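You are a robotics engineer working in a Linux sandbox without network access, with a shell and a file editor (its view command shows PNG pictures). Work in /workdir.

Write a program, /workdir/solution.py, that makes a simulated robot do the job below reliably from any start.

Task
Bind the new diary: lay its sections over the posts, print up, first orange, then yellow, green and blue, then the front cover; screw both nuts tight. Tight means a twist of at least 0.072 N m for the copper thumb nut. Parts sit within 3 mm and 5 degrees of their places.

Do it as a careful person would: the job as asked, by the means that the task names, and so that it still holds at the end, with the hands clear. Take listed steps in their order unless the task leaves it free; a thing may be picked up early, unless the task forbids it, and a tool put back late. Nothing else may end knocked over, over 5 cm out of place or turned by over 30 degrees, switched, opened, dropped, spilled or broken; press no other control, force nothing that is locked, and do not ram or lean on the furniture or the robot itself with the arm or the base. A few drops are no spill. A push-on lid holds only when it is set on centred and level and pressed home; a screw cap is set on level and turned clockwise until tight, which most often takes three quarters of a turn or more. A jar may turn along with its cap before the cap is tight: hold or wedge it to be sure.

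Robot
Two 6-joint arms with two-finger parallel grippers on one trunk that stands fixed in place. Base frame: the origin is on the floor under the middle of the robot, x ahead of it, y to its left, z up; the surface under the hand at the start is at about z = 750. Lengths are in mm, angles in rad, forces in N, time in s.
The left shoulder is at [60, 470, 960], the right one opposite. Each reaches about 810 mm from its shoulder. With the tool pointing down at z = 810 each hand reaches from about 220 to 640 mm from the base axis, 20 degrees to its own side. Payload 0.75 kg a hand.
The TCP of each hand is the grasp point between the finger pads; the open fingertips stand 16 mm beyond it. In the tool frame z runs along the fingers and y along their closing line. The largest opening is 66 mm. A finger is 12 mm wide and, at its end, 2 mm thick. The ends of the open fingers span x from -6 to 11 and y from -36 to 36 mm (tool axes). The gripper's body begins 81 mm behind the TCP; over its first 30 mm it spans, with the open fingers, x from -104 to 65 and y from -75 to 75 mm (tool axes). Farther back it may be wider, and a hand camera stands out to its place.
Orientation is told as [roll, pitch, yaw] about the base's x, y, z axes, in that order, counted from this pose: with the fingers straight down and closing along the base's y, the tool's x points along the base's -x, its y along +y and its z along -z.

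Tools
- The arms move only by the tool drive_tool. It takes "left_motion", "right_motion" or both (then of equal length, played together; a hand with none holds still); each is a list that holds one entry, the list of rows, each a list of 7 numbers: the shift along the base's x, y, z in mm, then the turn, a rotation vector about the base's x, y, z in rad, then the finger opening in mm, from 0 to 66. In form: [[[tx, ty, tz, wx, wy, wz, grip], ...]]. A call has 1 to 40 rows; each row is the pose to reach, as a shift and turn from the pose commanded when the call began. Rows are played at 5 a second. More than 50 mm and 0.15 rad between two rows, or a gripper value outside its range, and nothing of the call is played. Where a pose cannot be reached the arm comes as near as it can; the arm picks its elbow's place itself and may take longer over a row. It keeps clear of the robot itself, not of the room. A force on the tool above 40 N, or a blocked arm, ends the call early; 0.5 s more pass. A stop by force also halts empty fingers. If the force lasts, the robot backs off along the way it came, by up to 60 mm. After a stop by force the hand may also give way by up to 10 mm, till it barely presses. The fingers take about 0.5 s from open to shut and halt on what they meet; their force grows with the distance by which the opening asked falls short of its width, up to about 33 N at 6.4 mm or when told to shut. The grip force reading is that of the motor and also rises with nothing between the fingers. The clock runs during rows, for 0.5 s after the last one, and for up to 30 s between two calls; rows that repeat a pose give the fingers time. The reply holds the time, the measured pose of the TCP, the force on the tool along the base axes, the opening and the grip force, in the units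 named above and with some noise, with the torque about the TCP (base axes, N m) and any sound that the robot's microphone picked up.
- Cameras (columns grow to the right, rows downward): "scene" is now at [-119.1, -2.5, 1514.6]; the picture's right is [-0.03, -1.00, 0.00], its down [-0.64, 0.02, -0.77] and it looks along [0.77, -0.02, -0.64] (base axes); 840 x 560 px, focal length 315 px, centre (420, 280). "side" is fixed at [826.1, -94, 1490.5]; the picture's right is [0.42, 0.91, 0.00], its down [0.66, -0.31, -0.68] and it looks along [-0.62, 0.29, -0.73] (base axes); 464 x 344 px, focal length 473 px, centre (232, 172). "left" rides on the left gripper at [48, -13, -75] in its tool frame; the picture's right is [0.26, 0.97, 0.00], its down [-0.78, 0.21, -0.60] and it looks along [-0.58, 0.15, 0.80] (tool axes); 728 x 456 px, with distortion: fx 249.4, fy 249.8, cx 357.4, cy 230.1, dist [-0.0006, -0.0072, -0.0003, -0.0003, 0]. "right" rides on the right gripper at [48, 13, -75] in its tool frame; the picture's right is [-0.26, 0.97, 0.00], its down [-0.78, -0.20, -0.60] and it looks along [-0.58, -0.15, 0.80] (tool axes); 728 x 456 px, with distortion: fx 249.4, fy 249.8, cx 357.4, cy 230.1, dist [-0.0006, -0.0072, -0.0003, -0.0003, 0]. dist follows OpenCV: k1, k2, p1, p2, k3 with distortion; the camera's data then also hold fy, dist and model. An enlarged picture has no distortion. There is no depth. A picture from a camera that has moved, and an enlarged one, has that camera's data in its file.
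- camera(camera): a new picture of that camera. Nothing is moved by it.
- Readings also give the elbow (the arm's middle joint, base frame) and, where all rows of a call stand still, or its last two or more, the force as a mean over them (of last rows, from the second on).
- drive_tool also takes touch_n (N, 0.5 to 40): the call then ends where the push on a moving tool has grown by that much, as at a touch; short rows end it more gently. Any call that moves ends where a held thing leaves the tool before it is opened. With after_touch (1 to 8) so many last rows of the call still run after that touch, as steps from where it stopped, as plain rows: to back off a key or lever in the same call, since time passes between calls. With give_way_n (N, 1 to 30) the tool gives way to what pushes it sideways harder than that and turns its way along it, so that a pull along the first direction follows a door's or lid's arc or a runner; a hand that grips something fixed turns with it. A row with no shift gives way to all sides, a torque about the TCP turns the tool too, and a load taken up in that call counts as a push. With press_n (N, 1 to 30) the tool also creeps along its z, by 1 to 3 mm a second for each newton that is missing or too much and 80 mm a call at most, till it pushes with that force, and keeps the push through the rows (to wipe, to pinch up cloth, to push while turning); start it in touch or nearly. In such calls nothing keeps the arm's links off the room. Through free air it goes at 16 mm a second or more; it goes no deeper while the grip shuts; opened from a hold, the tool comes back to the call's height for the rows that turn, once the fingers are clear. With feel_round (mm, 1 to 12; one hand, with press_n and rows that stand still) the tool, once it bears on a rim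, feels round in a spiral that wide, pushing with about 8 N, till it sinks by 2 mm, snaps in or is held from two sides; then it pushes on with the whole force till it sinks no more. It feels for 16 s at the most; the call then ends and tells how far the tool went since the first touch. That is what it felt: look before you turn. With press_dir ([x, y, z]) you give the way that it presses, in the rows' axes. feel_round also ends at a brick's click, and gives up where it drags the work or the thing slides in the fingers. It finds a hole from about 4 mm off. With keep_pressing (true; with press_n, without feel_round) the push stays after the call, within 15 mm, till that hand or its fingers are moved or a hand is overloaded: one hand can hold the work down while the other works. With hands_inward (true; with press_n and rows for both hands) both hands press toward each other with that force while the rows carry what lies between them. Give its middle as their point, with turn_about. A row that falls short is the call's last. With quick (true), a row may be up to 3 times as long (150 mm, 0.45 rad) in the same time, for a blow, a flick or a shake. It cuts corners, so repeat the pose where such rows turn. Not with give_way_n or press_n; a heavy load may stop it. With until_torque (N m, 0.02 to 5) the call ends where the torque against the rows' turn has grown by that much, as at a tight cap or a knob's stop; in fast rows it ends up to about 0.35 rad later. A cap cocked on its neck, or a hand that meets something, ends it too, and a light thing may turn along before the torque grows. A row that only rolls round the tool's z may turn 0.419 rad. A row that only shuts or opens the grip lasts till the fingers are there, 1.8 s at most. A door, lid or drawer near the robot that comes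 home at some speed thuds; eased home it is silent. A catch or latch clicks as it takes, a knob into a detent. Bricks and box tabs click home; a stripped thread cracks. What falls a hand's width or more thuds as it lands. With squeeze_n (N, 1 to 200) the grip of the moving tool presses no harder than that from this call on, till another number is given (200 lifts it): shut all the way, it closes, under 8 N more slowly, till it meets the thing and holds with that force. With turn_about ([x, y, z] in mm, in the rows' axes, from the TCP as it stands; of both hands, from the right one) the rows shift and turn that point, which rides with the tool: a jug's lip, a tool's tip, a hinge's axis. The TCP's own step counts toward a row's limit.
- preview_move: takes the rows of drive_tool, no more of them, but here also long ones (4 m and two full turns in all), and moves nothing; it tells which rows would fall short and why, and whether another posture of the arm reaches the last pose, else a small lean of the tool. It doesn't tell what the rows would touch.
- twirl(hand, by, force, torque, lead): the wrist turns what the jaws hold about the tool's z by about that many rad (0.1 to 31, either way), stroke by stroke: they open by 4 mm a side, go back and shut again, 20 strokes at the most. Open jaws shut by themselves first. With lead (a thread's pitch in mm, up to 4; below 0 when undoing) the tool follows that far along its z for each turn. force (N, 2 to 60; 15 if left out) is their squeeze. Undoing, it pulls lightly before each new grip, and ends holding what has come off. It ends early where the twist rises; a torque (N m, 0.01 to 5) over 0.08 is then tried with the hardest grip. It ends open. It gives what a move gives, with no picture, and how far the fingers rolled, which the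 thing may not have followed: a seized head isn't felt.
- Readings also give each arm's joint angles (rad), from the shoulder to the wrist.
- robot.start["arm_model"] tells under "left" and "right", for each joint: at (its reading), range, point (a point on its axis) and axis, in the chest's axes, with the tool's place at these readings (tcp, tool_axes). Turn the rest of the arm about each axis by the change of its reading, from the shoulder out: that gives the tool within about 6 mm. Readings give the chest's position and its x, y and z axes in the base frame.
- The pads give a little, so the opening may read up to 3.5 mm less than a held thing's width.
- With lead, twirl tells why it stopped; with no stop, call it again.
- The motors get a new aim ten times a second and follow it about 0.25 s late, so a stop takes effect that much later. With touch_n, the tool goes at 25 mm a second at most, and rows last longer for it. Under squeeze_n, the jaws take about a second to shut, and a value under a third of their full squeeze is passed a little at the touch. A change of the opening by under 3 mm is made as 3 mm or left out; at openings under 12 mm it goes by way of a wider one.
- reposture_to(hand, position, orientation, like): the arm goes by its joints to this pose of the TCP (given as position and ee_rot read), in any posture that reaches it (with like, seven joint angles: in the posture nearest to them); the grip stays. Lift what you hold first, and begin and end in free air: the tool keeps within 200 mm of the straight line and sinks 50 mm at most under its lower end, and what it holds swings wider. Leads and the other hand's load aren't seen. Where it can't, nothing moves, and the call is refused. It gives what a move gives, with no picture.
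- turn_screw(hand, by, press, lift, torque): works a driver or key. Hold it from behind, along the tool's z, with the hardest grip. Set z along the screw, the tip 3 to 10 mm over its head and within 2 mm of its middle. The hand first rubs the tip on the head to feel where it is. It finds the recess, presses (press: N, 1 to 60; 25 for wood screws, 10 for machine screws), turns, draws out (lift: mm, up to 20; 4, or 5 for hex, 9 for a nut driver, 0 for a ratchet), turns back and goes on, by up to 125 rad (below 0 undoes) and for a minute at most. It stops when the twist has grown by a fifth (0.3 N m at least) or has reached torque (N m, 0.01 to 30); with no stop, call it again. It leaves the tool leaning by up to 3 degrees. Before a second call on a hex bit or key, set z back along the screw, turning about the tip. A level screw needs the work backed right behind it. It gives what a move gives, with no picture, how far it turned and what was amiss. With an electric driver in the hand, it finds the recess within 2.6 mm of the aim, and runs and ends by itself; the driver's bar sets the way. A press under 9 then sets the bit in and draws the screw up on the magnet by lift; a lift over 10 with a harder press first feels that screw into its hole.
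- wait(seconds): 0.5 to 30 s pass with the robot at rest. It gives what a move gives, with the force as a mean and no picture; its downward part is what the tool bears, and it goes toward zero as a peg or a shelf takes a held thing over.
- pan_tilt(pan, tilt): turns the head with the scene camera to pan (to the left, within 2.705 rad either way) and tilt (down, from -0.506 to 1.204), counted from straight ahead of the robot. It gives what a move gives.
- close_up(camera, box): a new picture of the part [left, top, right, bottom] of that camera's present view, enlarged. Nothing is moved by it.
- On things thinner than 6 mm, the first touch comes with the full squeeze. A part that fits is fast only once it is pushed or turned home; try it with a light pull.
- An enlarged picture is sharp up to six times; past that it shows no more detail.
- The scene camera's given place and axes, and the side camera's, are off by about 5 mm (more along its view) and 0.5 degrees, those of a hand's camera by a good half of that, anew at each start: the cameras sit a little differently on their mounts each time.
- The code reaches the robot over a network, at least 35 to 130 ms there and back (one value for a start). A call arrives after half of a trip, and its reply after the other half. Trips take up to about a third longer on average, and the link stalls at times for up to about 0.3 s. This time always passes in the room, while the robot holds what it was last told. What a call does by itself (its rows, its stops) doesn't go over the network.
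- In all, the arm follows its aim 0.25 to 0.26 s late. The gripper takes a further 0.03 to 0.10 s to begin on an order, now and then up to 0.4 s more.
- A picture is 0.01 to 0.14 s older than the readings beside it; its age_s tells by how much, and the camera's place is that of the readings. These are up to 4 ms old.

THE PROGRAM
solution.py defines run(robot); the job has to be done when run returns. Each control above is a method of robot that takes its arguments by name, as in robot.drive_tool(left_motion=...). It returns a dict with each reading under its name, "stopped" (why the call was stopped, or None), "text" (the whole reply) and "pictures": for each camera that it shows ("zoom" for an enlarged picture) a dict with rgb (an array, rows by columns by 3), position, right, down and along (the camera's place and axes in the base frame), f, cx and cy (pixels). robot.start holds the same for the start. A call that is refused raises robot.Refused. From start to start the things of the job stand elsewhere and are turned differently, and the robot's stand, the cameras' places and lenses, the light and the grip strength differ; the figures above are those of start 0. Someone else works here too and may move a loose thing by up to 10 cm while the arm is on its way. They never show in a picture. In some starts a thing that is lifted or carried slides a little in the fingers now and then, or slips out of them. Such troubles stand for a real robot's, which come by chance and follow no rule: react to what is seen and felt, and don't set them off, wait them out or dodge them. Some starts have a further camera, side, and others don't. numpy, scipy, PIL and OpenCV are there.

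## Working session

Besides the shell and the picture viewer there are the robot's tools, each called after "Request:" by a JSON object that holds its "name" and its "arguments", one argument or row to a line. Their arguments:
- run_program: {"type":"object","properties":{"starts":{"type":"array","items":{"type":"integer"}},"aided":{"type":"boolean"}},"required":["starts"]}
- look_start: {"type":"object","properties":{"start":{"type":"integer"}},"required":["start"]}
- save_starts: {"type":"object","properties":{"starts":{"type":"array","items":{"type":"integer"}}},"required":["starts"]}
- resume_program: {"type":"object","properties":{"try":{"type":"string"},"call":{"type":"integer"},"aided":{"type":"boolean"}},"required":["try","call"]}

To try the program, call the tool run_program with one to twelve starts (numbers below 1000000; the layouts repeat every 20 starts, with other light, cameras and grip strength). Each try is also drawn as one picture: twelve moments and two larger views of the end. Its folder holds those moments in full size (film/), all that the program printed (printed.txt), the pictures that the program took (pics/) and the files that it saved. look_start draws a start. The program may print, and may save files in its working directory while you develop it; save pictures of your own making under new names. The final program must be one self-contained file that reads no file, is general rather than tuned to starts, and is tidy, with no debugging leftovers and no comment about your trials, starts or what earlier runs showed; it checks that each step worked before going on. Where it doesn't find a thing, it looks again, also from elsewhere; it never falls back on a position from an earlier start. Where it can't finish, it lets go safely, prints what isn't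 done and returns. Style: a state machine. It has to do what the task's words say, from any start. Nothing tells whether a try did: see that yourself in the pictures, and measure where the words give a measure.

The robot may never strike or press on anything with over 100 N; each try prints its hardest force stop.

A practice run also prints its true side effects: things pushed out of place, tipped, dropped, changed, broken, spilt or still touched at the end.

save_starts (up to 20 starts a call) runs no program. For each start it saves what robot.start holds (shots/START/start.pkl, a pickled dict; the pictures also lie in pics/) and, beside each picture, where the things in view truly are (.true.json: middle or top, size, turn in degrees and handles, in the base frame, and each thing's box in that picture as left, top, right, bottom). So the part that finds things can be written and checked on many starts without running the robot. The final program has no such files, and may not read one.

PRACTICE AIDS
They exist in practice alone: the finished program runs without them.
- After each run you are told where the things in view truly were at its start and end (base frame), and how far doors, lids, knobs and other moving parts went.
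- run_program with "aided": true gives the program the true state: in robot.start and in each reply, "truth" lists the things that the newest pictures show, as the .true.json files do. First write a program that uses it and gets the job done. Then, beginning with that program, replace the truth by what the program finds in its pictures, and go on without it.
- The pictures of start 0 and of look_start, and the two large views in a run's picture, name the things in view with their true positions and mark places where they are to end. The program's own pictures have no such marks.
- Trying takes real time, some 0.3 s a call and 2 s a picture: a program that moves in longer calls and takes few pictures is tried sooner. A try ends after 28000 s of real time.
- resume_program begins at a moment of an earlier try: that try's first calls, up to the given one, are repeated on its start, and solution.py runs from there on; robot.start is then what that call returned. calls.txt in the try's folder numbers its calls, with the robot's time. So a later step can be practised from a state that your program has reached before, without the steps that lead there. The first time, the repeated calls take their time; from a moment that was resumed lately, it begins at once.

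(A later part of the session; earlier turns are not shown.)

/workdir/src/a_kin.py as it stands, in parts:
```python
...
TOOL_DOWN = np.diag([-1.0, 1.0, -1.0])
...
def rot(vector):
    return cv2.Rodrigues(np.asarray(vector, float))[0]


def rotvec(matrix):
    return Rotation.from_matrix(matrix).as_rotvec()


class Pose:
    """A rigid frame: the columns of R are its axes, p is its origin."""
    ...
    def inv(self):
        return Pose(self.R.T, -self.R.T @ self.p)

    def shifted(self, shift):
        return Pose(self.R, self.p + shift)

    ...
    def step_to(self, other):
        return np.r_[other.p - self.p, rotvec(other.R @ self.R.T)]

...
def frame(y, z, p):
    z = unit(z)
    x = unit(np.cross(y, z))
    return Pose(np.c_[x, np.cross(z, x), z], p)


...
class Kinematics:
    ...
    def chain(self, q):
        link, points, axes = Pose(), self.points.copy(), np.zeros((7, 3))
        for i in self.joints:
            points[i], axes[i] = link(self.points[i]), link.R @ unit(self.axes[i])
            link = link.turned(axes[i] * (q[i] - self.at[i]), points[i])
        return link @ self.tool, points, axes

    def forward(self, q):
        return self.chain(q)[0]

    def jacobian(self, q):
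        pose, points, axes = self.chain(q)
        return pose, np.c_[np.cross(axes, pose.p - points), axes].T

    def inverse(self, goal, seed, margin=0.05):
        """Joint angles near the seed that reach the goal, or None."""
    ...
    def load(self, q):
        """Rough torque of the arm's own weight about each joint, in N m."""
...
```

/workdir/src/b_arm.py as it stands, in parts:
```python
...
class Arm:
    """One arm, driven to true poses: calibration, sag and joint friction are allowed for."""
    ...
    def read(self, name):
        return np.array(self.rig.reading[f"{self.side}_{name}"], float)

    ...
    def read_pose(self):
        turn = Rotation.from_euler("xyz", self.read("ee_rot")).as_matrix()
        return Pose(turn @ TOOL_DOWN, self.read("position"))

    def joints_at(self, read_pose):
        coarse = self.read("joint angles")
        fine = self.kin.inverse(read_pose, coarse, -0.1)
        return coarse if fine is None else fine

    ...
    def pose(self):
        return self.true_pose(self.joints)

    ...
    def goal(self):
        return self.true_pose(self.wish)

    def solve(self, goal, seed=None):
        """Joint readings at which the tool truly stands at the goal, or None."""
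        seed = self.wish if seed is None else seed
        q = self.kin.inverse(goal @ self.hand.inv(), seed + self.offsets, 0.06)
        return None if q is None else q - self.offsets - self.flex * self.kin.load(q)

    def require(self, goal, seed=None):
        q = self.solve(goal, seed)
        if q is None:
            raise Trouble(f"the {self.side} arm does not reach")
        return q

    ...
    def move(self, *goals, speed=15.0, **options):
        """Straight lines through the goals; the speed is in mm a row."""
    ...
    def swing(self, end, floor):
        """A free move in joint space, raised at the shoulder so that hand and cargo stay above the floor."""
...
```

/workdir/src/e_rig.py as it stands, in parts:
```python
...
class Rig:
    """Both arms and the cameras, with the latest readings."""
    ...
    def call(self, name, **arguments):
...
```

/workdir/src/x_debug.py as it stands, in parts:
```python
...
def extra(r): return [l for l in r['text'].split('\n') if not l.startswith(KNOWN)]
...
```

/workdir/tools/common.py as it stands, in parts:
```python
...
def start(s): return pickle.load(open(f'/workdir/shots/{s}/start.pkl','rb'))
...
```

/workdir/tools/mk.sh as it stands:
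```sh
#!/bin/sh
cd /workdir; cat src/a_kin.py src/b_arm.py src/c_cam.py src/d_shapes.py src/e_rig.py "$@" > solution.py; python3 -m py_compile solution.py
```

View /workdir/tmp/m.png

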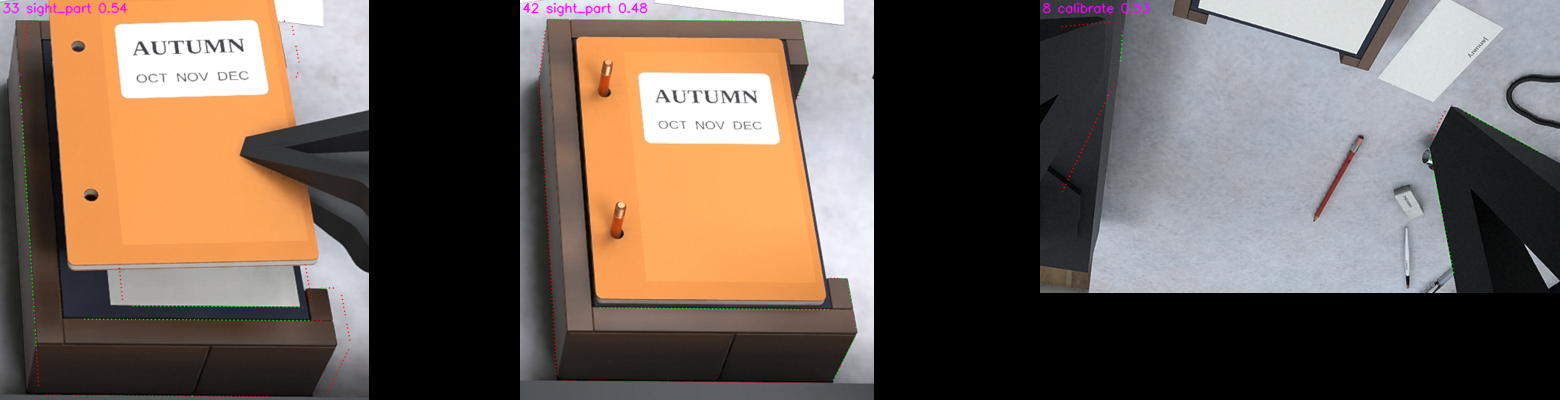

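```bash
cd /workdir && cat > tmp/e6.py <<'E'
np.set_printoptions(precision=1,suppress=True,linewidth=170)
def run(robot):
    rig=Rig(robot); R=rig.right
    GR=frame(Z,[np.sin(.384),np.cos(.384),0],[-20,-44,0])
    q=R.require(Pose(None,[350,-150,900])@GR,np.array([0.6, 0.4, 0, 2.0, 2.4, 1.2, -1.4]))
    R.swing(q,890); J=[0,1,3,4,5,6]; c0=R.joints_at(R.aim); c=c0.copy(); q0=R.joints; p0=R.read_pose.p
    def go(tag,d,n=1):
        c[J]+=np.array(d)*1e-3; g=R.kin.forward(c) if np.any(d) else R.aim
        r=rig.call('drive_tool',right_motion=[[[*map(float,R.aim.step_to(g)),66.]]*n]); R.aim=g
        print(tag,'c',(c-c0)[J]*1e3,'fine',(R.joints-q0)[J]*1e3,'raw',(R.read('joint angles')-q0)[J]*1e3,'p',R.read_pose.p-p0)
    for i in range(5): go('zero',np.zeros(6))
    for i in range(6): go('tiny',np.ones(6)*0.02)
    for i in range(8): go('j4',[0,0,0,1.5,0,0])
    for i in range(8): go('j1',[0,-4,0,0,0,0])
    for i in range(6): go('j1 flip',[0,18*(-1)**i,0,0,0,0],2)
    for i in range(4):
        rig.call('wait',seconds=1); print('wait',(R.joints-q0)[J]*1e3)
E
tools/mk.sh tmp/e6.py
```

```text
(no output)
```

Request:
{"name": "run_program", "arguments": {
  "starts": [11],
  "aided": true
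}}

```text
start 11: the program ran to its end; ended at 45 s after 39 calls; force stops 0; side effects: none; picture: runs/013_start11/film.png
truly, at the start (base frame, mm): orange diary section middle [312.0, 67.0, 810.0], turned -92.0 degrees; yellow diary section middle [316.0, 181.0, 810.0], turned -92.0 degrees; green diary section middle [311.0, 29.0, 810.0], turned -92.0 degrees; blue diary section middle [315.0, 143.0, 810.0], turned -92.0 degrees; front cover middle [314.0, 105.0, 812.0], turned 88.0 degrees; copper thumb nut middle [321.0, -34.0, 755.0], turned -41.0 degrees; copper thumb nut middle [250.0, -42.0, 755.0], turned 155.0 degrees; back cover middle [305.0, -147.0, 816.0], turned -90.0 degrees; binding cradle middle [305.0, -146.0, 776.0], turned -90.0 degrees; letter sorter middle [314.0, 105.0, 770.0], turned -92.0 degrees; swatch card middle [482.0, -75.0, 750.0], turned -79.0 degrees; january card middle [474.0, -205.0, 750.0], turned -98.0 degrees; rubber stamp middle [510.0, 40.0, 781.0], turned -59.0 degrees; ink pad lid middle [484.0, 150.0, 765.0], turned to -0.0 degrees (shut 0.0, open 175.0); ink pad middle [485.0, 150.0, 756.0], turned -90.0 degrees; red travel brush middle [277.0, 398.0, 811.0], turned -90.0 degrees
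truly, at the end (base frame, mm): orange diary section middle [312.0, 67.0, 810.0], turned -92.0 degrees; yellow diary section middle [316.0, 181.0, 810.0], turned -92.0 degrees; green diary section middle [311.0, 29.0, 810.0], turned -92.0 degrees; blue diary section middle [315.0, 143.0, 810.0], turned -92.0 degrees; front cover middle [314.0, 105.0, 812.0], turned 88.0 degrees; copper thumb nut middle [321.0, -34.0, 755.0], turned -41.0 degrees; copper thumb nut middle [250.0, -42.0, 755.0], turned 155.0 degrees; back cover middle [305.0, -147.0, 816.0], turned -90.0 degrees; binding cradle middle [305.0, -146.0, 776.0], turned -90.0 degrees; january card middle [474.0, -205.0, 750.0], turned -98.0 degrees; swatch card middle [482.0, -75.0, 750.0], turned -79.0 degrees; letter sorter middle [314.0, 105.0, 770.0], turned -92.0 degrees; pencil middle [455.0, -420.0, 754.0], turned -87.0 degrees; rubber stamp middle [510.0, 40.0, 781.0], turned -59.0 degrees; paint tin lid middle [629.0, -60.0, 766.0], turned to -0.0 degrees (shut 0.0, open 115.0); paint tin middle [630.0, -60.0, 757.0], turned -90.0 degrees
truly, parts that move: ink pad lid turns from 0 (shut) to 175 (open) degrees: -0 at the start, -0 to -0 on the way, -0 at the end; paint tin lid turns from 0 (shut) to 115 (open) degrees: -0 at the start, -0 to -0 on the way, -0 at the end
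 0.1 -5.4] raw [-2.2  0.1  3.3  5.6 -1.4 -6.1] p [ 0.4 -1.3 -0.9]
j4 c [ 0.1  0.1  0.1 10.6  0.1  0.1] fine [-2.4  2.   3.2  6.6  0.5 -5.9] raw [-2.2  0.1  3.3  7.6 -1.4 -6.1] p [ 0.9 -1.6 -1.1]
j4 c [ 0.1  0.1  0.1 12.1  0.1  0.1] fine [-1.5  2.4  4.2  9.6  1.3 -7. ] raw [-2.2  0.1  3.3  7.6 -1.4 -6.1] p [ 0.9 -1.7 -1.2]
j1 c [ 0.1 -3.9  0.1 12.1  0.1  0.1] fine [-2.1  1.5  4.  11.9 -0.6 -6.4] raw [-2.2  0.1  3.3 11.6 -1.4 -6.1] p [ 1.6 -2.  -1.2]
j1 c [ 0.1 -7.9  0.1 12.1  0.1  0.1] fine [-2.1  2.9  4.  13.9 -0.7 -7.4] raw [-2.2  0.1  3.3 12.6 -2.4 -6.1] p [ 1.9 -2.2 -1.7]
j1 c [  0.1 -11.9   0.1  12.1   0.1   0.1] fine [-1.1  1.   4.  21.9 -0.4 -6.6] raw [-2.2  0.1  3.3 19.6 -1.4 -6.1] p [ 3.2 -2.5 -0.9]
j1 c [  0.1 -15.9   0.1  12.1   0.1   0.1] fine [-2.3  0.5  4.3 23.8  0.4 -6.5] raw [-2.2  0.1  4.3 23.6  0.6 -6.1] p [ 3.8 -3.  -0.6]
j1 c [  0.1 -19.9   0.1  12.1   0.1   0.1] fine [-1.6 -1.9  4.5 25.6  0.7 -7.2] raw [-2.2 -2.9  4.3 23.6 -1.4 -6.1] p [ 4.  -2.9  0.3]
j1 c [  0.1 -23.9   0.1  12.1   0.1   0.1] fine [-2.2 -4.6  3.9 23.9  0.2 -7.8] raw [-2.2 -6.9  4.3 23.6 -1.4 -6.1] p [ 4.2 -2.8  1.3]
j1 c [  0.1 -27.9   0.1  12.1   0.1   0.1] fine [ -0.9 -11.3   5.1  26.2  -1.  -10.3] raw [ -2.2 -11.9   4.3  23.6  -1.4  -9.1] p [ 4.3 -2.6  3.3]
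j1 c [  0.1 -31.9   0.1  12.1   0.1   0.1] fine [ -0.7 -15.1   5.3  26.4   0.4 -11. ] raw [ -2.2 -16.9   4.3  23.6  -1.4  -9.1] p [ 4.4 -2.5  4.9]
j1 flip c [  0.1 -13.9   0.1  12.1   0.1   0.1] fine [ -0.8 -13.6   5.   27.4   1.2 -11.8] raw [ -2.2 -14.9   4.3  25.6  -1.4 -11.1] p [ 4.6 -2.6  4.6]
j1 flip c [  0.1 -31.9   0.1  12.1   0.1   0.1] fine [ -1.8 -15.5   5.3  16.2   0.6 -10. ] raw [ -2.2 -14.9   4.3  14.6   0.6  -9.1] p [ 2.9 -2.   5. ]
j1 flip c [  0.1 -13.9   0.1  12.1   0.1   0.1] fine [ -1.6 -15.    4.6  24.5  -0.  -10.4] raw [ -2.2 -14.9   4.3  23.6   0.6 -11.1] p [ 4.5 -2.5  4.9]
j1 flip c [  0.1 -31.9   0.1  12.1   0.1   0.1] fine [ -1.6 -16.4   4.8  24.5  -0.9  -9.6] raw [ -2.2 -16.9   4.3  23.6  -1.4  -9.1] p [ 4.5 -2.5  5.2]
j1 flip c [  0.1 -13.9   0.1  12.1   0.1   0.1] fine [ -1.2 -15.5   4.8  27.    1.6 -10.4] raw [ -2.2 -16.9   4.3  25.6   0.6  -9.1] p [ 4.8 -2.6  5.4]
j1 flip c [  0.1 -31.9   0.1  12.1   0.1   0.1] fine [ -0.2 -18.9   5.6  19.7  -3.8  -8.2] raw [ -2.2 -18.9   4.3  16.6  -4.4  -7.1] p [ 3.2 -1.8  5.3]
wait [ -0.2 -19.7   5.   19.6  -4.9  -7.2]
wait [  0.  -19.2   4.5  19.9  -2.9  -9.2]
wait [ -0.6 -18.7   4.2  19.3  -2.7  -9.3]
wait [ -1.  -17.6   3.1  18.   -0.7  -9.2]
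```

```bash
cd /workdir && head -22 runs/013_start11/printed.txt
```

```text
zero c [0. 0. 0. 0. 0. 0.] fine [ 0.5  0.3  1.1  2.6  0.9 -1.1] raw [-0.2 -0.9  1.3  2.6 -1.4 -0.1] p [ 0.  -0.2 -0.1]
zero c [0. 0. 0. 0. 0. 0.] fine [ 0.1 -1.1  1.5  2.  -1.8 -0.4] raw [-0.2 -0.9  3.3  2.6 -1.4 -0.1] p [ 0.  -0.3 -0.2]
zero c [0. 0. 0. 0. 0. 0.] fine [ 0.1 -0.6  1.4  2.  -1.5 -0.7] raw [-0.2 -0.9  3.3  2.6 -1.4 -0.1] p [ 0.  -0.3 -0.3]
zero c [0. 0. 0. 0. 0. 0.] fine [-0.1 -0.7  1.9  1.8 -1.2 -0.9] raw [-0.2 -0.9  3.3  2.6 -1.4 -0.1] p [-0.1 -0.4 -0.3]
zero c [0. 0. 0. 0. 0. 0.] fine [-0.6 -0.2  1.9  1.4 -0.8 -1.3] raw [-0.2 -0.9  3.3  2.6 -1.4 -0.1] p [-0.1 -0.5 -0.4]
tiny c [0. 0. 0. 0. 0. 0.] fine [-0.6  0.3  1.9  1.4 -0.5 -1.5] raw [-0.2 -0.9  3.3  2.6 -1.4 -2.1] p [-0.1 -0.5 -0.5]
tiny c [0. 0. 0. 0. 0. 0.] fine [-0.4 -0.3  3.   1.6 -0.1 -1.9] raw [-0.2 -0.9  3.3  2.6 -1.4 -2.1] p [-0.4 -0.6 -0.4]
tiny c [0.1 0.1 0.1 0.1 0.1 0.1] fine [ 0.9 -0.9  4.   4.9 -0.9 -2.4] raw [-0.2 -0.9  3.3  2.6 -1.4 -2.1] p [-0.4 -0.6 -0.5]
tiny c [0.1 0.1 0.1 0.1 0.1 0.1] fine [ 0.5 -0.4  4.1  4.5 -0.6 -2.8] raw [-0.2 -0.9  3.3  2.6 -1.4 -2.1] p [-0.4 -0.7 -0.6]
tiny c [0.1 0.1 0.1 0.1 0.1 0.1] fine [ 0.5 -0.4  4.1  4.5 -0.5 -2.8] raw [-0.2 -0.9  4.3  2.6 -1.4 -2.1] p [-0.4 -0.7 -0.6]
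tiny c [0.1 0.1 0.1 0.1 0.1 0.1] fine [ 0.1  0.   4.1  4.1 -0.2 -3.1] raw [-0.2 -0.9  4.3  2.6 -1.4 -2.1] p [-0.4 -0.8 -0.7]
j4 c [0.1 0.1 0.1 1.6 0.1 0.1] fine [ 0.3  0.   4.4  4.3  0.  -3.3] raw [-0.2 -0.9  4.3  2.6 -1.4 -2.1] p [-0.5 -0.8 -0.7]
j4 c [0.1 0.1 0.1 3.1 0.1 0.1] fine [-0.1  1.9  4.2  3.9  1.3 -2.4] raw [-0.2 -0.9  4.3  2.6 -1.4 -2.1] p [-0.5 -0.9 -1.1]
j4 c [0.1 0.1 0.1 4.6 0.1 0.1] fine [-0.1  1.9  4.2  3.9  1.3 -2.4] raw [-0.2 -0.9  4.3  2.6 -1.4 -2.1] p [-0.5 -0.9 -1.1]
j4 c [0.1 0.1 0.1 6.1 0.1 0.1] fine [-0.3  1.9  3.9  3.7  1.1 -2.2] raw [-2.2  0.1  3.3  2.6 -1.4 -2.1] p [-0.4 -0.9 -1.1]
j4 c [0.1 0.1 0.1 7.6 0.1 0.1] fine [-0.9  1.5  3.6  6.1  0.4 -5.8] raw [-2.2  0.1  3.3  4.6 -1.4 -6.1] p [ 0.3 -1.2 -1. ]
j4 c [0.1 0.1 0.1 9.1 0.1 0.1] fine [-1.5  1.   3.6  5.5  0.1 -5.4] raw [-2.2  0.1  3.3  5.6 -1.4 -6.1] p [ 0.4 -1.3 -0.9]
j4 c [ 0.1  0.1  0.1 10.6  0.1  0.1] fine [-2.4  2.   3.2  6.6  0.5 -5.9] raw [-2.2  0.1  3.3  7.6 -1.4 -6.1] p [ 0.9 -1.6 -1.1]
j4 c [ 0.1  0.1  0.1 12.1  0.1  0.1] fine [-1.5  2.4  4.2  9.6  1.3 -7. ] raw [-2.2  0.1  3.3  7.6 -1.4 -6.1] p [ 0.9 -1.7 -1.2]
j1 c [ 0.1 -3.9  0.1 12.1  0.1  0.1] fine [-2.1  1.5  4.  11.9 -0.6 -6.4] raw [-2.2  0.1  3.3 11.6 -1.4 -6.1] p [ 1.6 -2.  -1.2]
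j1 c [ 0.1 -7.9  0.1 12.1  0.1  0.1] fine [-2.1  2.9  4.  13.9 -0.7 -7.4] raw [-2.2  0.1  3.3 12.6 -2.4 -6.1] p [ 1.9 -2.2 -1.7]
j1 c [  0.1 -11.9   0.1  12.1   0.1   0.1] fine [-1.1  1.   4.  21.9 -0.4 -6.6] raw [-2.2  0.1  3.3 19.6 -1.4 -6.1] p [ 3.2 -2.5 -0.9]
```

```bash
cd /workdir && cat > tmp/e6.py <<'E'
import pickle
def run(robot):
    rig=Rig(robot); R=rig.right; out=[]
    GR=frame(Z,[np.sin(.384),np.cos(.384),0],[-20,-44,0])
    q=R.require(Pose(None,[380,-150,930])@GR,np.array([0.6, 0.4, 0, 2.0, 2.4, 1.2, -1.4]))
    R.swing(q,890); J=[0,1,3,4,5,6]; c0=R.joints_at(R.aim); c=c0.copy(); q0=R.joints; p0=R.read_pose.p
    def go(tag,d,n=1,ramp=False,**k):
        cs=[c+np.insert(np.array(d,float),2,0)*1e-3*((i+1)/n if ramp else 1) for i in range(n)]; c[:]=cs[-1]
        gs=[R.kin.forward(x) if np.any(d) else R.aim for x in cs]
        r=rig.call('drive_tool',right_motion=[[[*map(float,R.aim.step_to(g)),66.] for g in gs]],**k); R.aim=gs[-1]
        tau=R.kin.jacobian(R.joints)[1].T@np.r_[R.read('wrist_force')/1000,R.read('torque')]
        out.append((tag,r['time_s'],(c-c0)[J]*1e3,(R.joints-c0)[J]*1e3,tau[J],R.read_pose.p-p0))
    E=np.eye(6)
    for i in range(6): go('zero',np.zeros(6),5)
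    for i in range(12): go('j6',E[5]*3)
    for i in range(4): go('zero',np.zeros(6),5)
    for i in range(12): go('j0',E[0]*3)
    for i in range(4): go('zero',np.zeros(6),5)
    for i in range(12): go('j1flip',E[1]*8*(-1)**i)
    for i in range(12): go('j1ramp',E[1]*8*(-1)**i,8,True)
    for i in range(12): go('j1small',E[1]*1*(-1)**i)
    for i in range(12): go('j1mid',E[1]*2.5*(-1)**i)
    pickle.dump(out,open('out.pkl','wb')); print(' '*2600)
E
tools/mk.sh tmp/e6.py
```

```text
(no output)
```

Request:
{"name": "run_program", "arguments": {
  "starts": [11],
  "aided": true
}}

```text
start 11: the program ran to its end; ended at 109 s after 88 calls; force stops 0; side effects: none; picture: runs/014_start11/film.png
truly, at the start (base frame, mm): orange diary section middle [312.0, 67.0, 810.0], turned -92.0 degrees; yellow diary section middle [316.0, 181.0, 810.0], turned -92.0 degrees; green diary section middle [311.0, 29.0, 810.0], turned -92.0 degrees; blue diary section middle [315.0, 143.0, 810.0], turned -92.0 degrees; front cover middle [314.0, 105.0, 812.0], turned 88.0 degrees; copper thumb nut middle [321.0, -34.0, 755.0], turned -41.0 degrees; copper thumb nut middle [250.0, -42.0, 755.0], turned 155.0 degrees; back cover middle [305.0, -147.0, 816.0], turned -90.0 degrees; binding cradle middle [305.0, -146.0, 776.0], turned -90.0 degrees; letter sorter middle [314.0, 105.0, 770.0], turned -92.0 degrees; swatch card middle [482.0, -75.0, 750.0], turned -79.0 degrees; january card middle [474.0, -205.0, 750.0], turned -98.0 degrees; rubber stamp middle [510.0, 40.0, 781.0], turned -59.0 degrees; ink pad lid middle [484.0, 150.0, 765.0], turned to -0.0 degrees (shut 0.0, open 175.0); ink pad middle [485.0, 150.0, 756.0], turned -90.0 degrees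; red travel brush middle [277.0, 398.0, 811.0], turned -90.0 degrees
truly, at the end (base frame, mm): orange diary section middle [312.0, 67.0, 810.0], turned -92.0 degrees; yellow diary section middle [316.0, 181.0, 810.0], turned -92.0 degrees; green diary section middle [311.0, 29.0, 810.0], turned -92.0 degrees; blue diary section middle [315.0, 143.0, 810.0], turned -92.0 degrees; front cover middle [314.0, 105.0, 812.0], turned 88.0 degrees; copper thumb nut middle [321.0, -34.0, 755.0], turned -41.0 degrees; copper thumb nut middle [250.0, -42.0, 755.0], turned 155.0 degrees; back cover middle [305.0, -147.0, 816.0], turned -90.0 degrees; binding cradle middle [305.0, -146.0, 776.0], turned -90.0 degrees; january card middle [474.0, -205.0, 750.0], turned -98.0 degrees; swatch card middle [482.0, -75.0, 750.0], turned -79.0 degrees; letter sorter middle [314.0, 105.0, 770.0], turned -92.0 degrees; rubber stamp middle [510.0, 40.0, 781.0], turned -59.0 degrees; pencil middle [455.0, -420.0, 754.0], turned -87.0 degrees; paint tin lid middle [629.0, -60.0, 766.0], turned to -0.0 degrees (shut 0.0, open 115.0); paint tin middle [630.0, -60.0, 757.0], turned -90.0 degrees
truly, parts that move: ink pad lid turns from 0 (shut) to 175 (open) degrees: -0 at the start, -0 to -0 on the way, -0 at the end; paint tin lid turns from 0 (shut) to 115 (open) degrees: -0 at the start, -0 to -0 on the way, -0 at the end; heat tool switch slides from 0 (shut) to 10 (open) mm: 0 at the start, 0 to 0 on the way, 0 at the end
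```

```bash
cd /workdir && python3 - <<'E'
import pickle
for t,ts,c,q,tau,p in pickle.load(open('runs/014_start11/out.pkl','rb')):
    print('%-7s'%t,' '.join('%4.0f'%v for v in q-c*[1,0,1,1,1,1]),'|',' '.join('%4.0f'%(v*100) for v in tau))
E
```

```text
zero       6    8   -0   -1   -7    5 |   -5  -57  -66   15   23    6
zero       5    8    0   -2   -7    5 |   15  -37  -72   13   17    9
zero       6    8    2    2   -6    5 |   -3  -34  -63   16   13    9
zero       6    7    2    1   -9    6 |  -16  -48  -59   20   22    7
zero       5    6    4    0   -8    5 |    7  -38  -69   16   18    8
zero       5    7    4   -0   -8    5 |    0  -35  -35    8   17    9
j6         5    7    4    0   -8    2 |    8    5  -39   10   -6   10
j6         4    7    3   -8   -8    1 |   46  -41  -31   -9   26   -6
j6         3    8    3   -6   -4   -2 |   40 -149  -94    2   64    0
j6         4    8    4   -2   -2   -7 |   11 -138  -80    7   58   -3
j6         3    8    3   -3   -7   -2 |   25   57   22  -16  -22   -7
j6         3    8    4   -1   -7   -5 |  -14   -2  -48   14   -7   -7
j6         3    8    4   -1   -6   -8 |  -21    4  -63   21  -11   -4
j6         2    7    3   -5   -7   -1 |   71 -117    2  -33   59   -9
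j6         2    9    3   -4   -4   -6 |   42 -110  -35  -10   48   -6
j6         2    9    3   -4   -4   -9 |   12 -183  -74    4   84  -15
j6         2    9    3   -1   -2   -6 |   20 -136  -78    1   57  -10
j6         2    9    3   -1   -2   -9 |   35 -109  -67   -5   44   -9
zero       2   10    3   -1   -2   -9 |    5 -149  -77    4   65  -12
zero       2   10    3   -1   -2   -9 |   49 -118  -66  -13   52   -9
zero       2   10    3   -1   -1   -8 |    7  -97  -56    2   37  -11
zero       3   10    4    2   -1   -9 |   42  -88  -50  -15   36  -11
j0        -0   10    4    4   -2   -7 |  -15  -38  -10    6   16   -8
j0        -3   10    4   -4   -3   -5 |  -46  -25   -2   11   12   -3
j0        -5   11    4    1   -1   -6 |  -33  -52  -33   16   26   -8
j0        -5   11    4   -1   -3   -3 |  -40   53   30    0  -23   -8
j0        -4   11    4    3   -4   -4 |  -40    7   26   -0    2   -7
j0        -6    9    4    1   -9    1 |   10   42   24  -10  -16   -9
j0        -4   10    4    3   -9    1 |  -49   39  -10   19  -27    0
j0        -6   11    3    0   -3    1 |  -23  -74  -22   14   24    1
j0        -4   10    5    4   -3   -0 |  -50  -91  -46   23   34    5
j0        -7   10    5    1   -2    0 |  -39   17    1   16   -3    5
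j0        -1   10    4    5   -4   -0 |   53  -44   25  -27   44    3
j0        -4   10    3    0   -3    1 |  -44  -20  -32   21    5    1
zero      -4   11    4    1   -3    1 |  -45   -8  -31   23    3    6
zero      -2   11    4    2   -3    0 |  -67  -49  -51   35   19    7
zero      -2    9    4    2   -6    1 |  -33  -19  -25   17    9    8
zero      -2    9    4    2   -6    1 |  -37  -32   -3    9   22    9
j1flip    -2   14    4   -3   -4   -1 |  -22  -75  -42   15   43   -2
j1flip    -1   15    5   -2   -2   -2 |  -34   44    8   10  -41    2
j1flip    -1   15    5   -2   -2   -2 |   26 -130   -9  -15   80   -3
j1flip    -2   14    4   -4   -2    1 |   24  -89   25  -20   45    4
j1flip    -2   15    4   -4   -1    1 |   64 -101   30  -42   74   -7
j1flip    -2   15    3   -5   -4    2 |  -20   79   60   -1  -29    2
j1flip    -2   16    3   -5   -4    2 |   42 -143  -13  -24   94   -4
j1flip    -1   14    4   -3   -9    2 |   -1   91   36   -3  -47   -6
j1flip    -1   16    3   -4   -6    1 |   26  -94   16  -23   65   -7
j1flip    -1   17    3   -4   -3    1 |  -10   24   36   -7  -19   -6
j1flip    -1   17    3   -4   -3    0 |  -18  -15  -27    9   12   -6
j1flip    -1   16    3   -4   -4    1 |    7   33   50  -13  -27   -4
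j1ramp    -1   18    3   -1    0   -1 |   14  -97  -30   -7   59   -4
j1ramp    -1   17    3   -0   -8    0 |   16  219   77  -12 -109   -6
j1ramp    -1   17    3   -2   -6    0 |   20  -87   22  -18   44    5
j1ramp    -1   18    2   -3   -8    1 |    8  190  101  -20  -91  -11
j1ramp    -1   18    2   -2   -4    0 |  -12  -95  -47   11   37    9
j1ramp    -1   18    2    0   -4    0 |  -50  178   31   24  -93    1
j1ramp    -0   18    3    1   -2   -3 |  -30  -52  -36   13   30   -0
j1ramp    -1   16    4    1   -2   -0 |  -34  -15  -40   17   -3   -1
j1ramp    -1   16    4    2   -5   -0 |  -47  -23    9    3   19   -9
j1ramp    -1   16    3    0   -7    2 |  -29  130   39    6  -64   -5
j1ramp    -0   16    4    1   -7    2 |  -27 -105  -90   28   39    6
j1ramp    -0   16    4    1   -7    2 |  -32  132   35    7  -71   -3
j1small   -0   16    4    1   -7    2 |   11  164   75  -17  -78   -1
j1small   -0   16    4    1   -7    2 |  -12  130   46   -3  -62   -2
j1small   -0   16    4    1   -7    2 |   10  108   14   -2  -52   -2
j1small   -0   15    4    1   -8    0 |  -69  135   54   16  -72   -1
j1small   -0   15    4    1   -8    0 |  -27  136   38    7  -68    1
j1small   -0   15    4    1  -10    1 |  -53  196   54   14 -103   -4
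j1small   -0   15    4    1  -10    1 |  -20  194   56    3 -103   -6
j1small   -0   15    4    1  -10    1 |  -30  142   26   12  -77   -5
j1small   -0   15    5    1  -10    0 |   -7  102   27   -1  -61   -2
j1small   -0   14    5    1  -10    1 |  -35  197   70    3 -105   -2
j1small   -0   14    5    1  -10    1 |  -34   95    8   14  -57    1
j1small    0   14    4    1  -10    1 |  -35  175   45    9  -94   -3
j1mid      0   14    4    1  -10    1 |  -28  122   45    3  -70   -2
j1mid      0   14    4    1  -10    1 |  -59  179   44   19 -101   -8
j1mid      0   14    4    1  -10    1 |  -34  117   23   12  -71   -1
j1mid      0   13    5    1  -11    1 |  -19  127   10   10  -69   -8
j1mid      1   13    4    1  -11    1 |  -43   39  -31   24  -32   -2
j1mid      0   13    5    1  -11    1 |   36  171   98  -31  -81   -6
j1mid      1   13    4    1  -11    1 |  -52  130   41   14  -79    2
j1mid      1   13    4    1  -11    1 |  -19  190   41    6 -105   -5
j1mid      1   13    4    1  -11    1 |  -47  116   44   10  -71   -1
j1mid      1   13    5    2  -11    1 |  -36  105   48    4  -62    1
j1mid      1   13    5    2  -11    1 |  -29   93   19   10  -58   -2
j1mid      1   13    5    2  -11    1 |  -11  134   82  -10  -63   -7
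```

```bash
cd /workdir && cat > tmp/k4.py <<'E'
import sys; sys.path.insert(0,'tools')
from show import *
class Rb:
    class Refused(Exception): pass
    def __getattr__(s,n): return lambda **k: dict(stopped=None)
r=Rb(); r.start=start(11); rig=Rig(r); R=rig.right
GR=frame(Z,[np.sin(.384),np.cos(.384),0],[-20,-44,0])
q=R.require(Pose(None,[380,-150,930])@GR,np.array([0.6, 0.4, 0, 2.0, 2.4, 1.2, -1.4])); R.swing(q,890)
c0=R.kin.inverse(R.aim,q); J=[0,1,3,4,5,6]
D=pickle.load(open('runs/014_start11/out.pkl','rb'))
ins=lambda v:np.insert(v,2,0)*1e-3
C=np.array([c0+ins(d[2]) for d in D]); Q=np.array([c0+ins(d[3]) for d in D]); T=np.array([d[4] for d in D])
def test(name,f):
    CC=np.array([R.kin.inverse(f(R.kin.forward(c)),c) for c in C]); e=(CC-Q)[:,J]
    print('%-22s'%name,np.array([np.corrcoef(e[:,j],T[:,j])[0,1] for j in range(6)]),e.std(0)*1e3)
rd=lambda v,s:np.round(v/s)*s
test('none',lambda p:p)
for s in(0.01,np.radians(0.5),0.005):
  for nm,B in(('td',TOOL_DOWN),('I',np.eye(3))):
    for o in('xyz','XYZ'): test(f'{o} {nm} {s:.4f}',lambda p:Pose(Rotation.from_euler(o,rd(Rotation.from_matrix(p.R@B).as_euler(o),s)).as_matrix()@B,p.p))
    test(f'rv {nm} {s:.4f}',lambda p:Pose(rot(rd(rotvec(p.R@B),s))@B,p.p))
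  test(f'quat {s:.4f}',lambda p:Pose(Rotation.from_quat(rd(Rotation.from_matrix(p.R).as_quat(),s)).as_matrix(),p.p))
  test(f'axes {s:.4f}',lambda p:frame(rd(p.R[:,1],s),rd(p.R[:,2],s),p.p))
E
python3 tmp/k4.py
```

```text
none                   [-0.38 -0.74 -0.34 -0.42 -0.73 -0.6 ] [2.74 3.07 0.94 2.43 3.28 3.41]
xyz td 0.0100          [-0.44 -0.73  0.41 -0.24 -0.33 -0.33] [3.7  4.11 1.46 5.28 3.85 5.02]
XYZ td 0.0100          [-0.44 -0.69  0.39 -0.24 -0.31 -0.35] [3.7  4.34 1.6  4.82 4.63 4.73]
rv td 0.0100           [-0.2  -0.75 -0.42 -0.24 -0.2  -0.5 ] [3.34 4.   1.87 6.59 3.58 3.91]
xyz I 0.0100           [-0.22 -0.67 -0.53 -0.28 -0.36 -0.42] [2.63 3.85 1.67 4.28 4.01 3.42]
XYZ I 0.0100           [-0.44 -0.73  0.41 -0.24 -0.33 -0.43] [3.71 4.11 1.46 5.29 3.86 4.34]
rv I 0.0100            [-0.4  -0.65 -0.   -0.24 -0.66 -0.53] [2.95 3.34 1.16 3.78 4.17 5.11]
quat 0.0100            [-0.23 -0.62 -0.41 -0.04 -0.2  -0.16] [2.86 4.6  2.68 6.71 5.02 6.03]
axes 0.0100            [-0.42 -0.7  -0.21 -0.3  -0.35 -0.46] [2.78 3.96 1.09 3.34 3.92 4.3 ]
xyz td 0.0087          [-0.38 -0.71 -0.14 -0.33 -0.35 -0.36] [2.72 3.97 1.19 3.82 3.9  4.97]
XYZ td 0.0087          [-0.38 -0.71 -0.16 -0.36 -0.35 -0.5 ] [2.7  3.96 1.14 3.49 3.91 5.59]
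rv td 0.0087           [-0.45 -0.75 -0.31 -0.06 -0.21 -0.51] [2.69 4.17 1.37 3.76 3.67 5.13]
xyz I 0.0087           [-0.38 -0.71 -0.14 -0.33 -0.35 -0.36] [2.72 3.97 1.19 3.82 3.9  4.97]
XYZ I 0.0087           [-0.38 -0.71 -0.16 -0.36 -0.35 -0.5 ] [2.7  3.96 1.14 3.49 3.91 5.59]
rv I 0.0087            [-0.4  -0.7  -0.35 -0.23 -0.5  -0.57] [2.63 3.68 1.19 2.75 3.79 4.94]
quat 0.0087            [-0.41 -0.46  0.21 -0.05 -0.47 -0.46] [3.6  4.61 2.2  6.88 6.91 6.08]
axes 0.0087            [-0.37 -0.71 -0.24 -0.3  -0.35 -0.55] [2.68 3.95 1.17 3.7  3.92 4.83]
xyz td 0.0050          [-0.38 -0.71 -0.17 -0.49 -0.7  -0.6 ] [2.95 3.16 0.87 2.31 3.57 3.99]
XYZ td 0.0050          [-0.38 -0.71 -0.18 -0.49 -0.69 -0.55] [2.93 3.18 0.89 2.35 3.55 3.64]
rv td 0.0050           [-0.4  -0.77 -0.11 -0.35 -0.26 -0.54] [2.9  4.13 0.99 3.06 3.17 3.28]
xyz I 0.0050           [-0.42 -0.78 -0.15 -0.33 -0.48 -0.61] [2.89 3.61 0.91 2.85 2.94 3.89]
XYZ I 0.0050           [-0.38 -0.77 -0.17 -0.5  -0.66 -0.6 ] [2.93 3.23 0.87 2.41 3.   3.95]
rv I 0.0050            [-0.43 -0.72 -0.15 -0.18 -0.67 -0.57] [2.82 3.25 1.12 3.17 3.57 4.11]
quat 0.0050            [-0.39 -0.42 -0.41 -0.2  -0.63 -0.51] [2.68 3.28 1.15 3.06 5.98 6.9 ]
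axes 0.0050            [-0.43 -0.77  0.3  -0.3  -0.65 -0.54] [3.46 3.39 1.11 3.64 2.99 4.35]
```

```bash
cd /workdir && sed -i '/^def test/,$d' tmp/k4.py && cat >> tmp/k4.py <<'E'
eu=lambda p:Rotation.from_matrix(p.R@TOOL_DOWN).as_euler('xyz')*1e3
P0=R.kin.forward(C[0])
for d,c,q in list(zip(D,C,Q))[5:52]:
    a,b=R.kin.forward(c),R.kin.forward(q)
    print('%-6s'%d[0],*['%4.0f'%v for v in P0.step_to(a)[3:]*1e3],'|',*['%4.0f'%v for v in P0.step_to(b)[3:]*1e3],'|',*['%4.1f'%v for v in b.p-a.p])
print(eu(P0))
E
python3 tmp/k4.py
```

```text
zero     -0    0    0 |   -9   17    3 | -2.3  0.9 -4.8
j6        1    3    0 |   -9   17    4 | -2.4  0.9 -4.8
j6        2    6    0 |  -10   17    9 | -3.0  1.2 -4.9
j6        3    8    0 |   -6   17    7 | -2.6  0.8 -4.4
j6        5   11    0 |   -5   16    5 | -2.6  0.8 -4.4
j6        6   14    0 |   -6   24    5 | -2.2  0.6 -5.1
j6        7   17    0 |   -6   25    3 | -2.0  0.4 -5.1
j6        8   19    0 |   -6   25    3 | -2.0  0.4 -5.2
j6        9   22    0 |   -3   33    6 | -2.4  0.5 -4.9
j6       10   25    0 |   -1   32    6 | -2.4  0.5 -4.9
j6       11   28    0 |   -1   32    6 | -2.4  0.5 -4.9
j6       13   31    0 |    4   38    3 | -1.9  0.3 -4.6
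j6       14   33    0 |    4   38    3 | -1.8  0.2 -4.6
zero     14   33    0 |    4   38    3 | -1.8  0.2 -4.7
zero     14   33    0 |    4   38    3 | -1.8  0.1 -4.7
zero     14   33    0 |    5   39    3 | -1.9  0.2 -4.9
zero     14   33    0 |    5   39    1 | -1.9  0.2 -4.9
j0       14   33    3 |    5   41   -1 | -0.6 -0.9 -4.9
j0       14   33    6 |    3   42    6 | -0.9 -1.3 -5.2
j0       14   33    9 |    6   42    3 |  0.3 -2.1 -5.1
j0       14   33   12 |    4   45    8 | -0.2 -2.0 -5.6
j0       13   33   15 |    4   45    8 |  0.2 -2.0 -5.6
j0       13   33   18 |    1   50   10 |  0.6 -2.5 -6.1
j0       13   33   21 |    1   50   13 |  0.4 -2.0 -6.2
j0       13   33   24 |    6   49   17 |  0.7 -2.5 -5.4
j0       13   33   27 |    6   49   18 |  0.5 -2.3 -5.3
j0       13   33   30 |    6   49   22 |  0.7 -2.8 -5.4
j0       13   34   33 |    6   49   27 | -0.3 -1.2 -5.3
j0       13   34   36 |    5   49   31 |  0.2 -1.9 -5.3
zero     13   34   36 |    5   49   31 |  0.1 -1.8 -5.4
zero     13   34   36 |    5   49   31 | -0.1 -1.5 -5.5
zero     13   34   36 |    4   49   31 | -0.2 -1.5 -5.5
zero     13   34   36 |    4   49   31 | -0.3 -1.4 -5.5
j1flip   10   41   36 |    1   51   36 | -1.2 -1.0 -4.3
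j1flip   13   34   36 |    3   51   36 | -1.5 -1.1 -7.1
j1flip   10   41   36 |    3   51   36 | -1.3 -1.0 -4.2
j1flip   13   34   36 |    4   51   38 | -1.6 -0.9 -6.5
j1flip   10   41   36 |    4   51   38 | -1.4 -0.8 -3.8
j1flip   13   34   36 |    2   53   38 | -1.4 -0.9 -7.4
j1flip   10   41   36 |    2   53   38 | -1.2 -0.8 -4.5
j1flip   13   34   36 |   -2   55   36 | -1.4 -0.8 -8.0
j1flip   10   41   36 |   -0   54   38 | -1.4 -0.6 -5.0
j1flip   13   34   36 |    2   53   38 | -1.6 -0.7 -7.8
j1flip   10   41   36 |    2   53   38 | -1.3 -0.6 -4.9
j1flip   13   34   36 |    2   53   38 | -1.5 -0.7 -7.7
j1ramp   10   41   36 |    5   52   36 | -1.0 -0.8 -4.6
j1ramp   13   34   36 |   -2   55   34 | -0.9 -0.9 -8.6
[1574.8    -3.22 -391.46]
```

```bash
cd /workdir && sed -i '/^eu=/,$d' tmp/k4.py && cat >> tmp/k4.py <<'E'
import warnings; warnings.simplefilter('ignore')
Rc=np.array([R.kin.forward(c).R for c in C]); Rq=np.array([R.kin.forward(c).R for c in Q])
err=lambda A:Rotation.from_matrix(A@Rc.transpose(0,2,1)).as_rotvec()*1e3
idx=np.r_[6:18,22:34]; dq=np.diff(err(Rq),axis=0)[idx-1]; rd=lambda v,s:np.round(v/s)*s; res=[]
for i,B in enumerate(list(Rotation.create_group('O').as_matrix())+[Rc[0].T,Arm(rig,'right').read_pose.R.T]):
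  A=Rotation.from_matrix(Rc@B)
  for s in(0.01,0.005,np.radians(.5),2**-7,2**-6,2**-8,0.004,0.002):
    for nm,f in dict(rv=lambda:Rotation.from_rotvec(rd(A.as_rotvec(),s)),xyz=lambda:Rotation.from_euler('xyz',rd(A.as_euler('xyz'),s)),XYZ=lambda:Rotation.from_euler('XYZ',rd(A.as_euler('XYZ'),s)),quat=lambda:Rotation.from_quat(rd(A.as_quat(),s))).items():
        d=np.diff(err(f().as_matrix()@B.T),axis=0)[idx-1]; res.append((np.sqrt(np.mean((d-dq)**2)),i,s,nm))
print(np.sqrt(np.mean(dq**2))); [print(r) for r in sorted(res)[:6]]
E
python3 tmp/k4.py
```

```text
2.4232865340379495
(np.float64(2.2302028110971497), 11, 0.002, 'XYZ')
(np.float64(2.2302186500623455), 8, 0.002, 'XYZ')
(np.float64(2.2302338828185784), 17, 0.002, 'XYZ')
(np.float64(2.231947245257557), 17, 0.0078125, 'xyz')
(np.float64(2.232038996914172), 0, 0.0078125, 'xyz')
(np.float64(2.2332819184174983), 12, 0.0078125, 'xyz')
```

```bash
cd /workdir && cat > tmp/e7.py <<'E'
import pickle
def run(robot):
    rig=Rig(robot); R=rig.right; out=[]; rng=np.random.default_rng(1)
    GR=frame(Z,[np.sin(.384),np.cos(.384),0],[-20,-44,0])
    def send(g):
        rig.call('drive_tool',right_motion=[[[*map(float,R.aim.step_to(g)),66.]]]); R.aim=g
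    for name,base,seed,pt in (('lay',Pose(None,[380,-150,930])@GR,[0.6, 0.4, 0, 2.0, 2.4, 1.2, -1.4],GR.inv()([0,40,0])),('down',Pose(TOOL_DOWN,[400,-80,900]),[0.8,0.2,0,1.6,0,1.3,0],np.array([0,0,12.]))):
      R.swing(R.require(base,np.array(seed)),890)
      for trial in range(6):
        g=base.shifted(rng.uniform(-12,12,3)); off=rng.normal(0,1.2,3)
        for s in 'ABCD':
            R.extra[:]=0; R.move(g.shifted(Z*25),g,speed=10); goal=g.shifted(off); T=goal(pt); qt=R.require(goal); hist=[]; c=R.joints_at(R.aim); push=R.push.copy()
            for it in range(8):
                q=R.joints; e=T-R.pose(pt); hist.append(e)
                if s=='A':
                    d=qt-q; new=np.clip(push+np.where(np.abs(d)>0.001,np.sign(d)*0.5,0),-1,1)
                    c=c+0.7*d+(new-push)*R.STICTION*np.array([1,1,0,1,0,0,0]); push=new; send(R.kin.forward(c))
                if s=='B': send(R.aim.shifted(e))
                if s=='C': c=c+(qt-q); send(R.kin.forward(c))
                if s=='D':
                    _,P,A=R.kin.chain(q); Jp=np.cross(A,R.pose(pt)-P).T; d=np.zeros(7); d[[0,1,3]]=np.linalg.solve(Jp[:,[0,1,3]],e)
                    new=np.clip(push+d/0.002,-1,1); c=c+0.8*d+0.8*(new-push)*R.STICTION; push=new; send(R.kin.forward(c))
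            out.append((name,s,np.array(hist)))
    pickle.dump(out,open('out.pkl','wb')); print(' '*2600)
E
tools/mk.sh tmp/e7.py
```

```text
(no output)
```

Request:
{"name": "run_program", "arguments": {
  "starts": [11,2],
  "aided": true
}}

```text
start 11: the program ran to its end; ended at 430 s after 435 calls; force stops 0; side effects: none; picture: runs/015_start11/film.png
truly, at the start (base frame, mm): orange diary section middle [312.0, 67.0, 810.0], turned -92.0 degrees; yellow diary section middle [316.0, 181.0, 810.0], turned -92.0 degrees; green diary section middle [311.0, 29.0, 810.0], turned -92.0 degrees; blue diary section middle [315.0, 143.0, 810.0], turned -92.0 degrees; front cover middle [314.0, 105.0, 812.0], turned 88.0 degrees; copper thumb nut middle [321.0, -34.0, 755.0], turned -41.0 degrees; copper thumb nut middle [250.0, -42.0, 755.0], turned 155.0 degrees; back cover middle [305.0, -147.0, 816.0], turned -90.0 degrees; binding cradle middle [305.0, -146.0, 776.0], turned -90.0 degrees; letter sorter middle [314.0, 105.0, 770.0], turned -92.0 degrees; swatch card middle [482.0, -75.0, 750.0], turned -79.0 degrees; january card middle [474.0, -205.0, 750.0], turned -98.0 degrees; rubber stamp middle [510.0, 40.0, 781.0], turned -59.0 degrees; ink pad lid middle [484.0, 150.0, 765.0], turned to -0.0 degrees (shut 0.0, open 175.0); ink pad middle [485.0, 150.0, 756.0], turned -90.0 degrees; red travel brush middle [277.0, 398.0, 811.0], turned -90.0 degrees
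truly, at the end (base frame, mm): orange diary section middle [312.0, 67.0, 810.0], turned -92.0 degrees; yellow diary section middle [316.0, 181.0, 810.0], turned -92.0 degrees; green diary section middle [311.0, 29.0, 810.0], turned -92.0 degrees; blue diary section middle [315.0, 143.0, 810.0], turned -92.0 degrees; front cover middle [314.0, 105.0, 812.0], turned 88.0 degrees; copper thumb nut middle [321.0, -34.0, 755.0], turned -41.0 degrees; copper thumb nut middle [250.0, -42.0, 755.0], turned 155.0 degrees; back cover middle [305.0, -147.0, 816.0], turned -90.0 degrees; swatch card middle [482.0, -75.0, 750.0], turned -79.0 degrees; binding cradle middle [305.0, -146.0, 776.0], turned -90.0 degrees; rubber stamp middle [510.0, 40.0, 781.0], turned -59.0 degrees; january card middle [474.0, -205.0, 750.0], turned -98.0 degrees; letter sorter middle [314.0, 105.0, 770.0], turned -92.0 degrees; paint tin lid middle [629.0, -60.0, 766.0], turned to -0.0 degrees (shut 0.0, open 115.0); paint tin middle [630.0, -60.0, 757.0], turned -90.0 degrees; ink pad lid middle [484.0, 150.0, 765.0], turned to -0.0 degrees (shut 0.0, open 175.0)
truly, parts that move: ink pad lid turns from 0 (shut) to 175 (open) degrees: -0 at the start, -0 to -0 on the way, -0 at the end; paint tin lid turns from 0 (shut) to 115 (open) degrees: -0 at the start, -0 to -0 on the way, -0 at the end; heat tool switch slides from 0 (shut) to 10 (open) mm: 0 at the start, 0 to 0 on the way, 0 at the end

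start 2: the program ran to its end; ended at 419 s after 435 calls; force stops 0; side effects: none; picture: runs/015_start2/film.png
truly, at the start (base frame, mm): orange diary section middle [391.0, 43.0, 810.0], turned -88.0 degrees; yellow diary section middle [388.0, 157.0, 810.0], turned -88.0 degrees; green diary section middle [392.0, 5.0, 810.0], turned -88.0 degrees; blue diary section middle [389.0, 119.0, 810.0], turned -88.0 degrees; front cover middle [390.0, 81.0, 812.0], turned 92.0 degrees; copper thumb nut middle [371.0, -92.0, 755.0], turned 29.0 degrees; copper thumb nut middle [328.0, -67.0, 755.0], turned -160.0 degrees; back cover middle [405.0, -197.0, 816.0], turned -90.0 degrees; binding cradle middle [405.0, -196.0, 776.0], turned -90.0 degrees; letter sorter middle [390.0, 81.0, 770.0], turned -88.0 degrees; red travel brush middle [377.0, 348.0, 811.0], turned -90.0 degrees; blue travel brush middle [433.0, 348.0, 811.0], turned -90.0 degrees; brush holder middle [405.0, 348.0, 753.0], turned -90.0 degrees; january card middle [574.0, -255.0, 750.0], turned -98.0 degrees; swatch card middle [582.0, -125.0, 750.0], turned -79.0 degrees; ink pad lid middle [584.0, 100.0, 765.0], turned to -0.0 degrees (shut 0.0, open 175.0)
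truly, at the end (base frame, mm): orange diary section middle [391.0, 43.0, 810.0], turned -88.0 degrees; yellow diary section middle [388.0, 157.0, 810.0], turned -88.0 degrees; green diary section middle [392.0, 5.0, 810.0], turned -88.0 degrees; blue diary section middle [389.0, 119.0, 810.0], turned -88.0 degrees; front cover middle [390.0, 81.0, 812.0], turned 92.0 degrees; copper thumb nut middle [371.0, -92.0, 755.0], turned 29.0 degrees; copper thumb nut middle [328.0, -67.0, 755.0], turned -160.0 degrees; back cover middle [405.0, -197.0, 816.0], turned -90.0 degrees; binding cradle middle [405.0, -196.0, 776.0], turned -90.0 degrees; letter sorter middle [390.0, 81.0, 770.0], turned -88.0 degrees; swatch card middle [582.0, -125.0, 750.0], turned -79.0 degrees; rubber stamp middle [610.0, -10.0, 781.0], turned -59.0 degrees; ink pad lid middle [584.0, 100.0, 765.0], turned to -0.0 degrees (shut 0.0, open 175.0); ink pad middle [585.0, 100.0, 756.0], turned -90.0 degrees; january card middle [574.0, -255.0, 750.0], turned -98.0 degrees; paper ball middle [715.0, 19.0, 767.0], turned -90.0 degrees
truly, parts that move: ink pad lid turns from 0 (shut) to 175 (open) degrees: -0 at the start, -0 to -0 on the way, -0 at the end; paint tin lid turns from 0 (shut) to 115 (open) degrees: -0 at the start, -0 to -0 on the way, -0 at the end
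```

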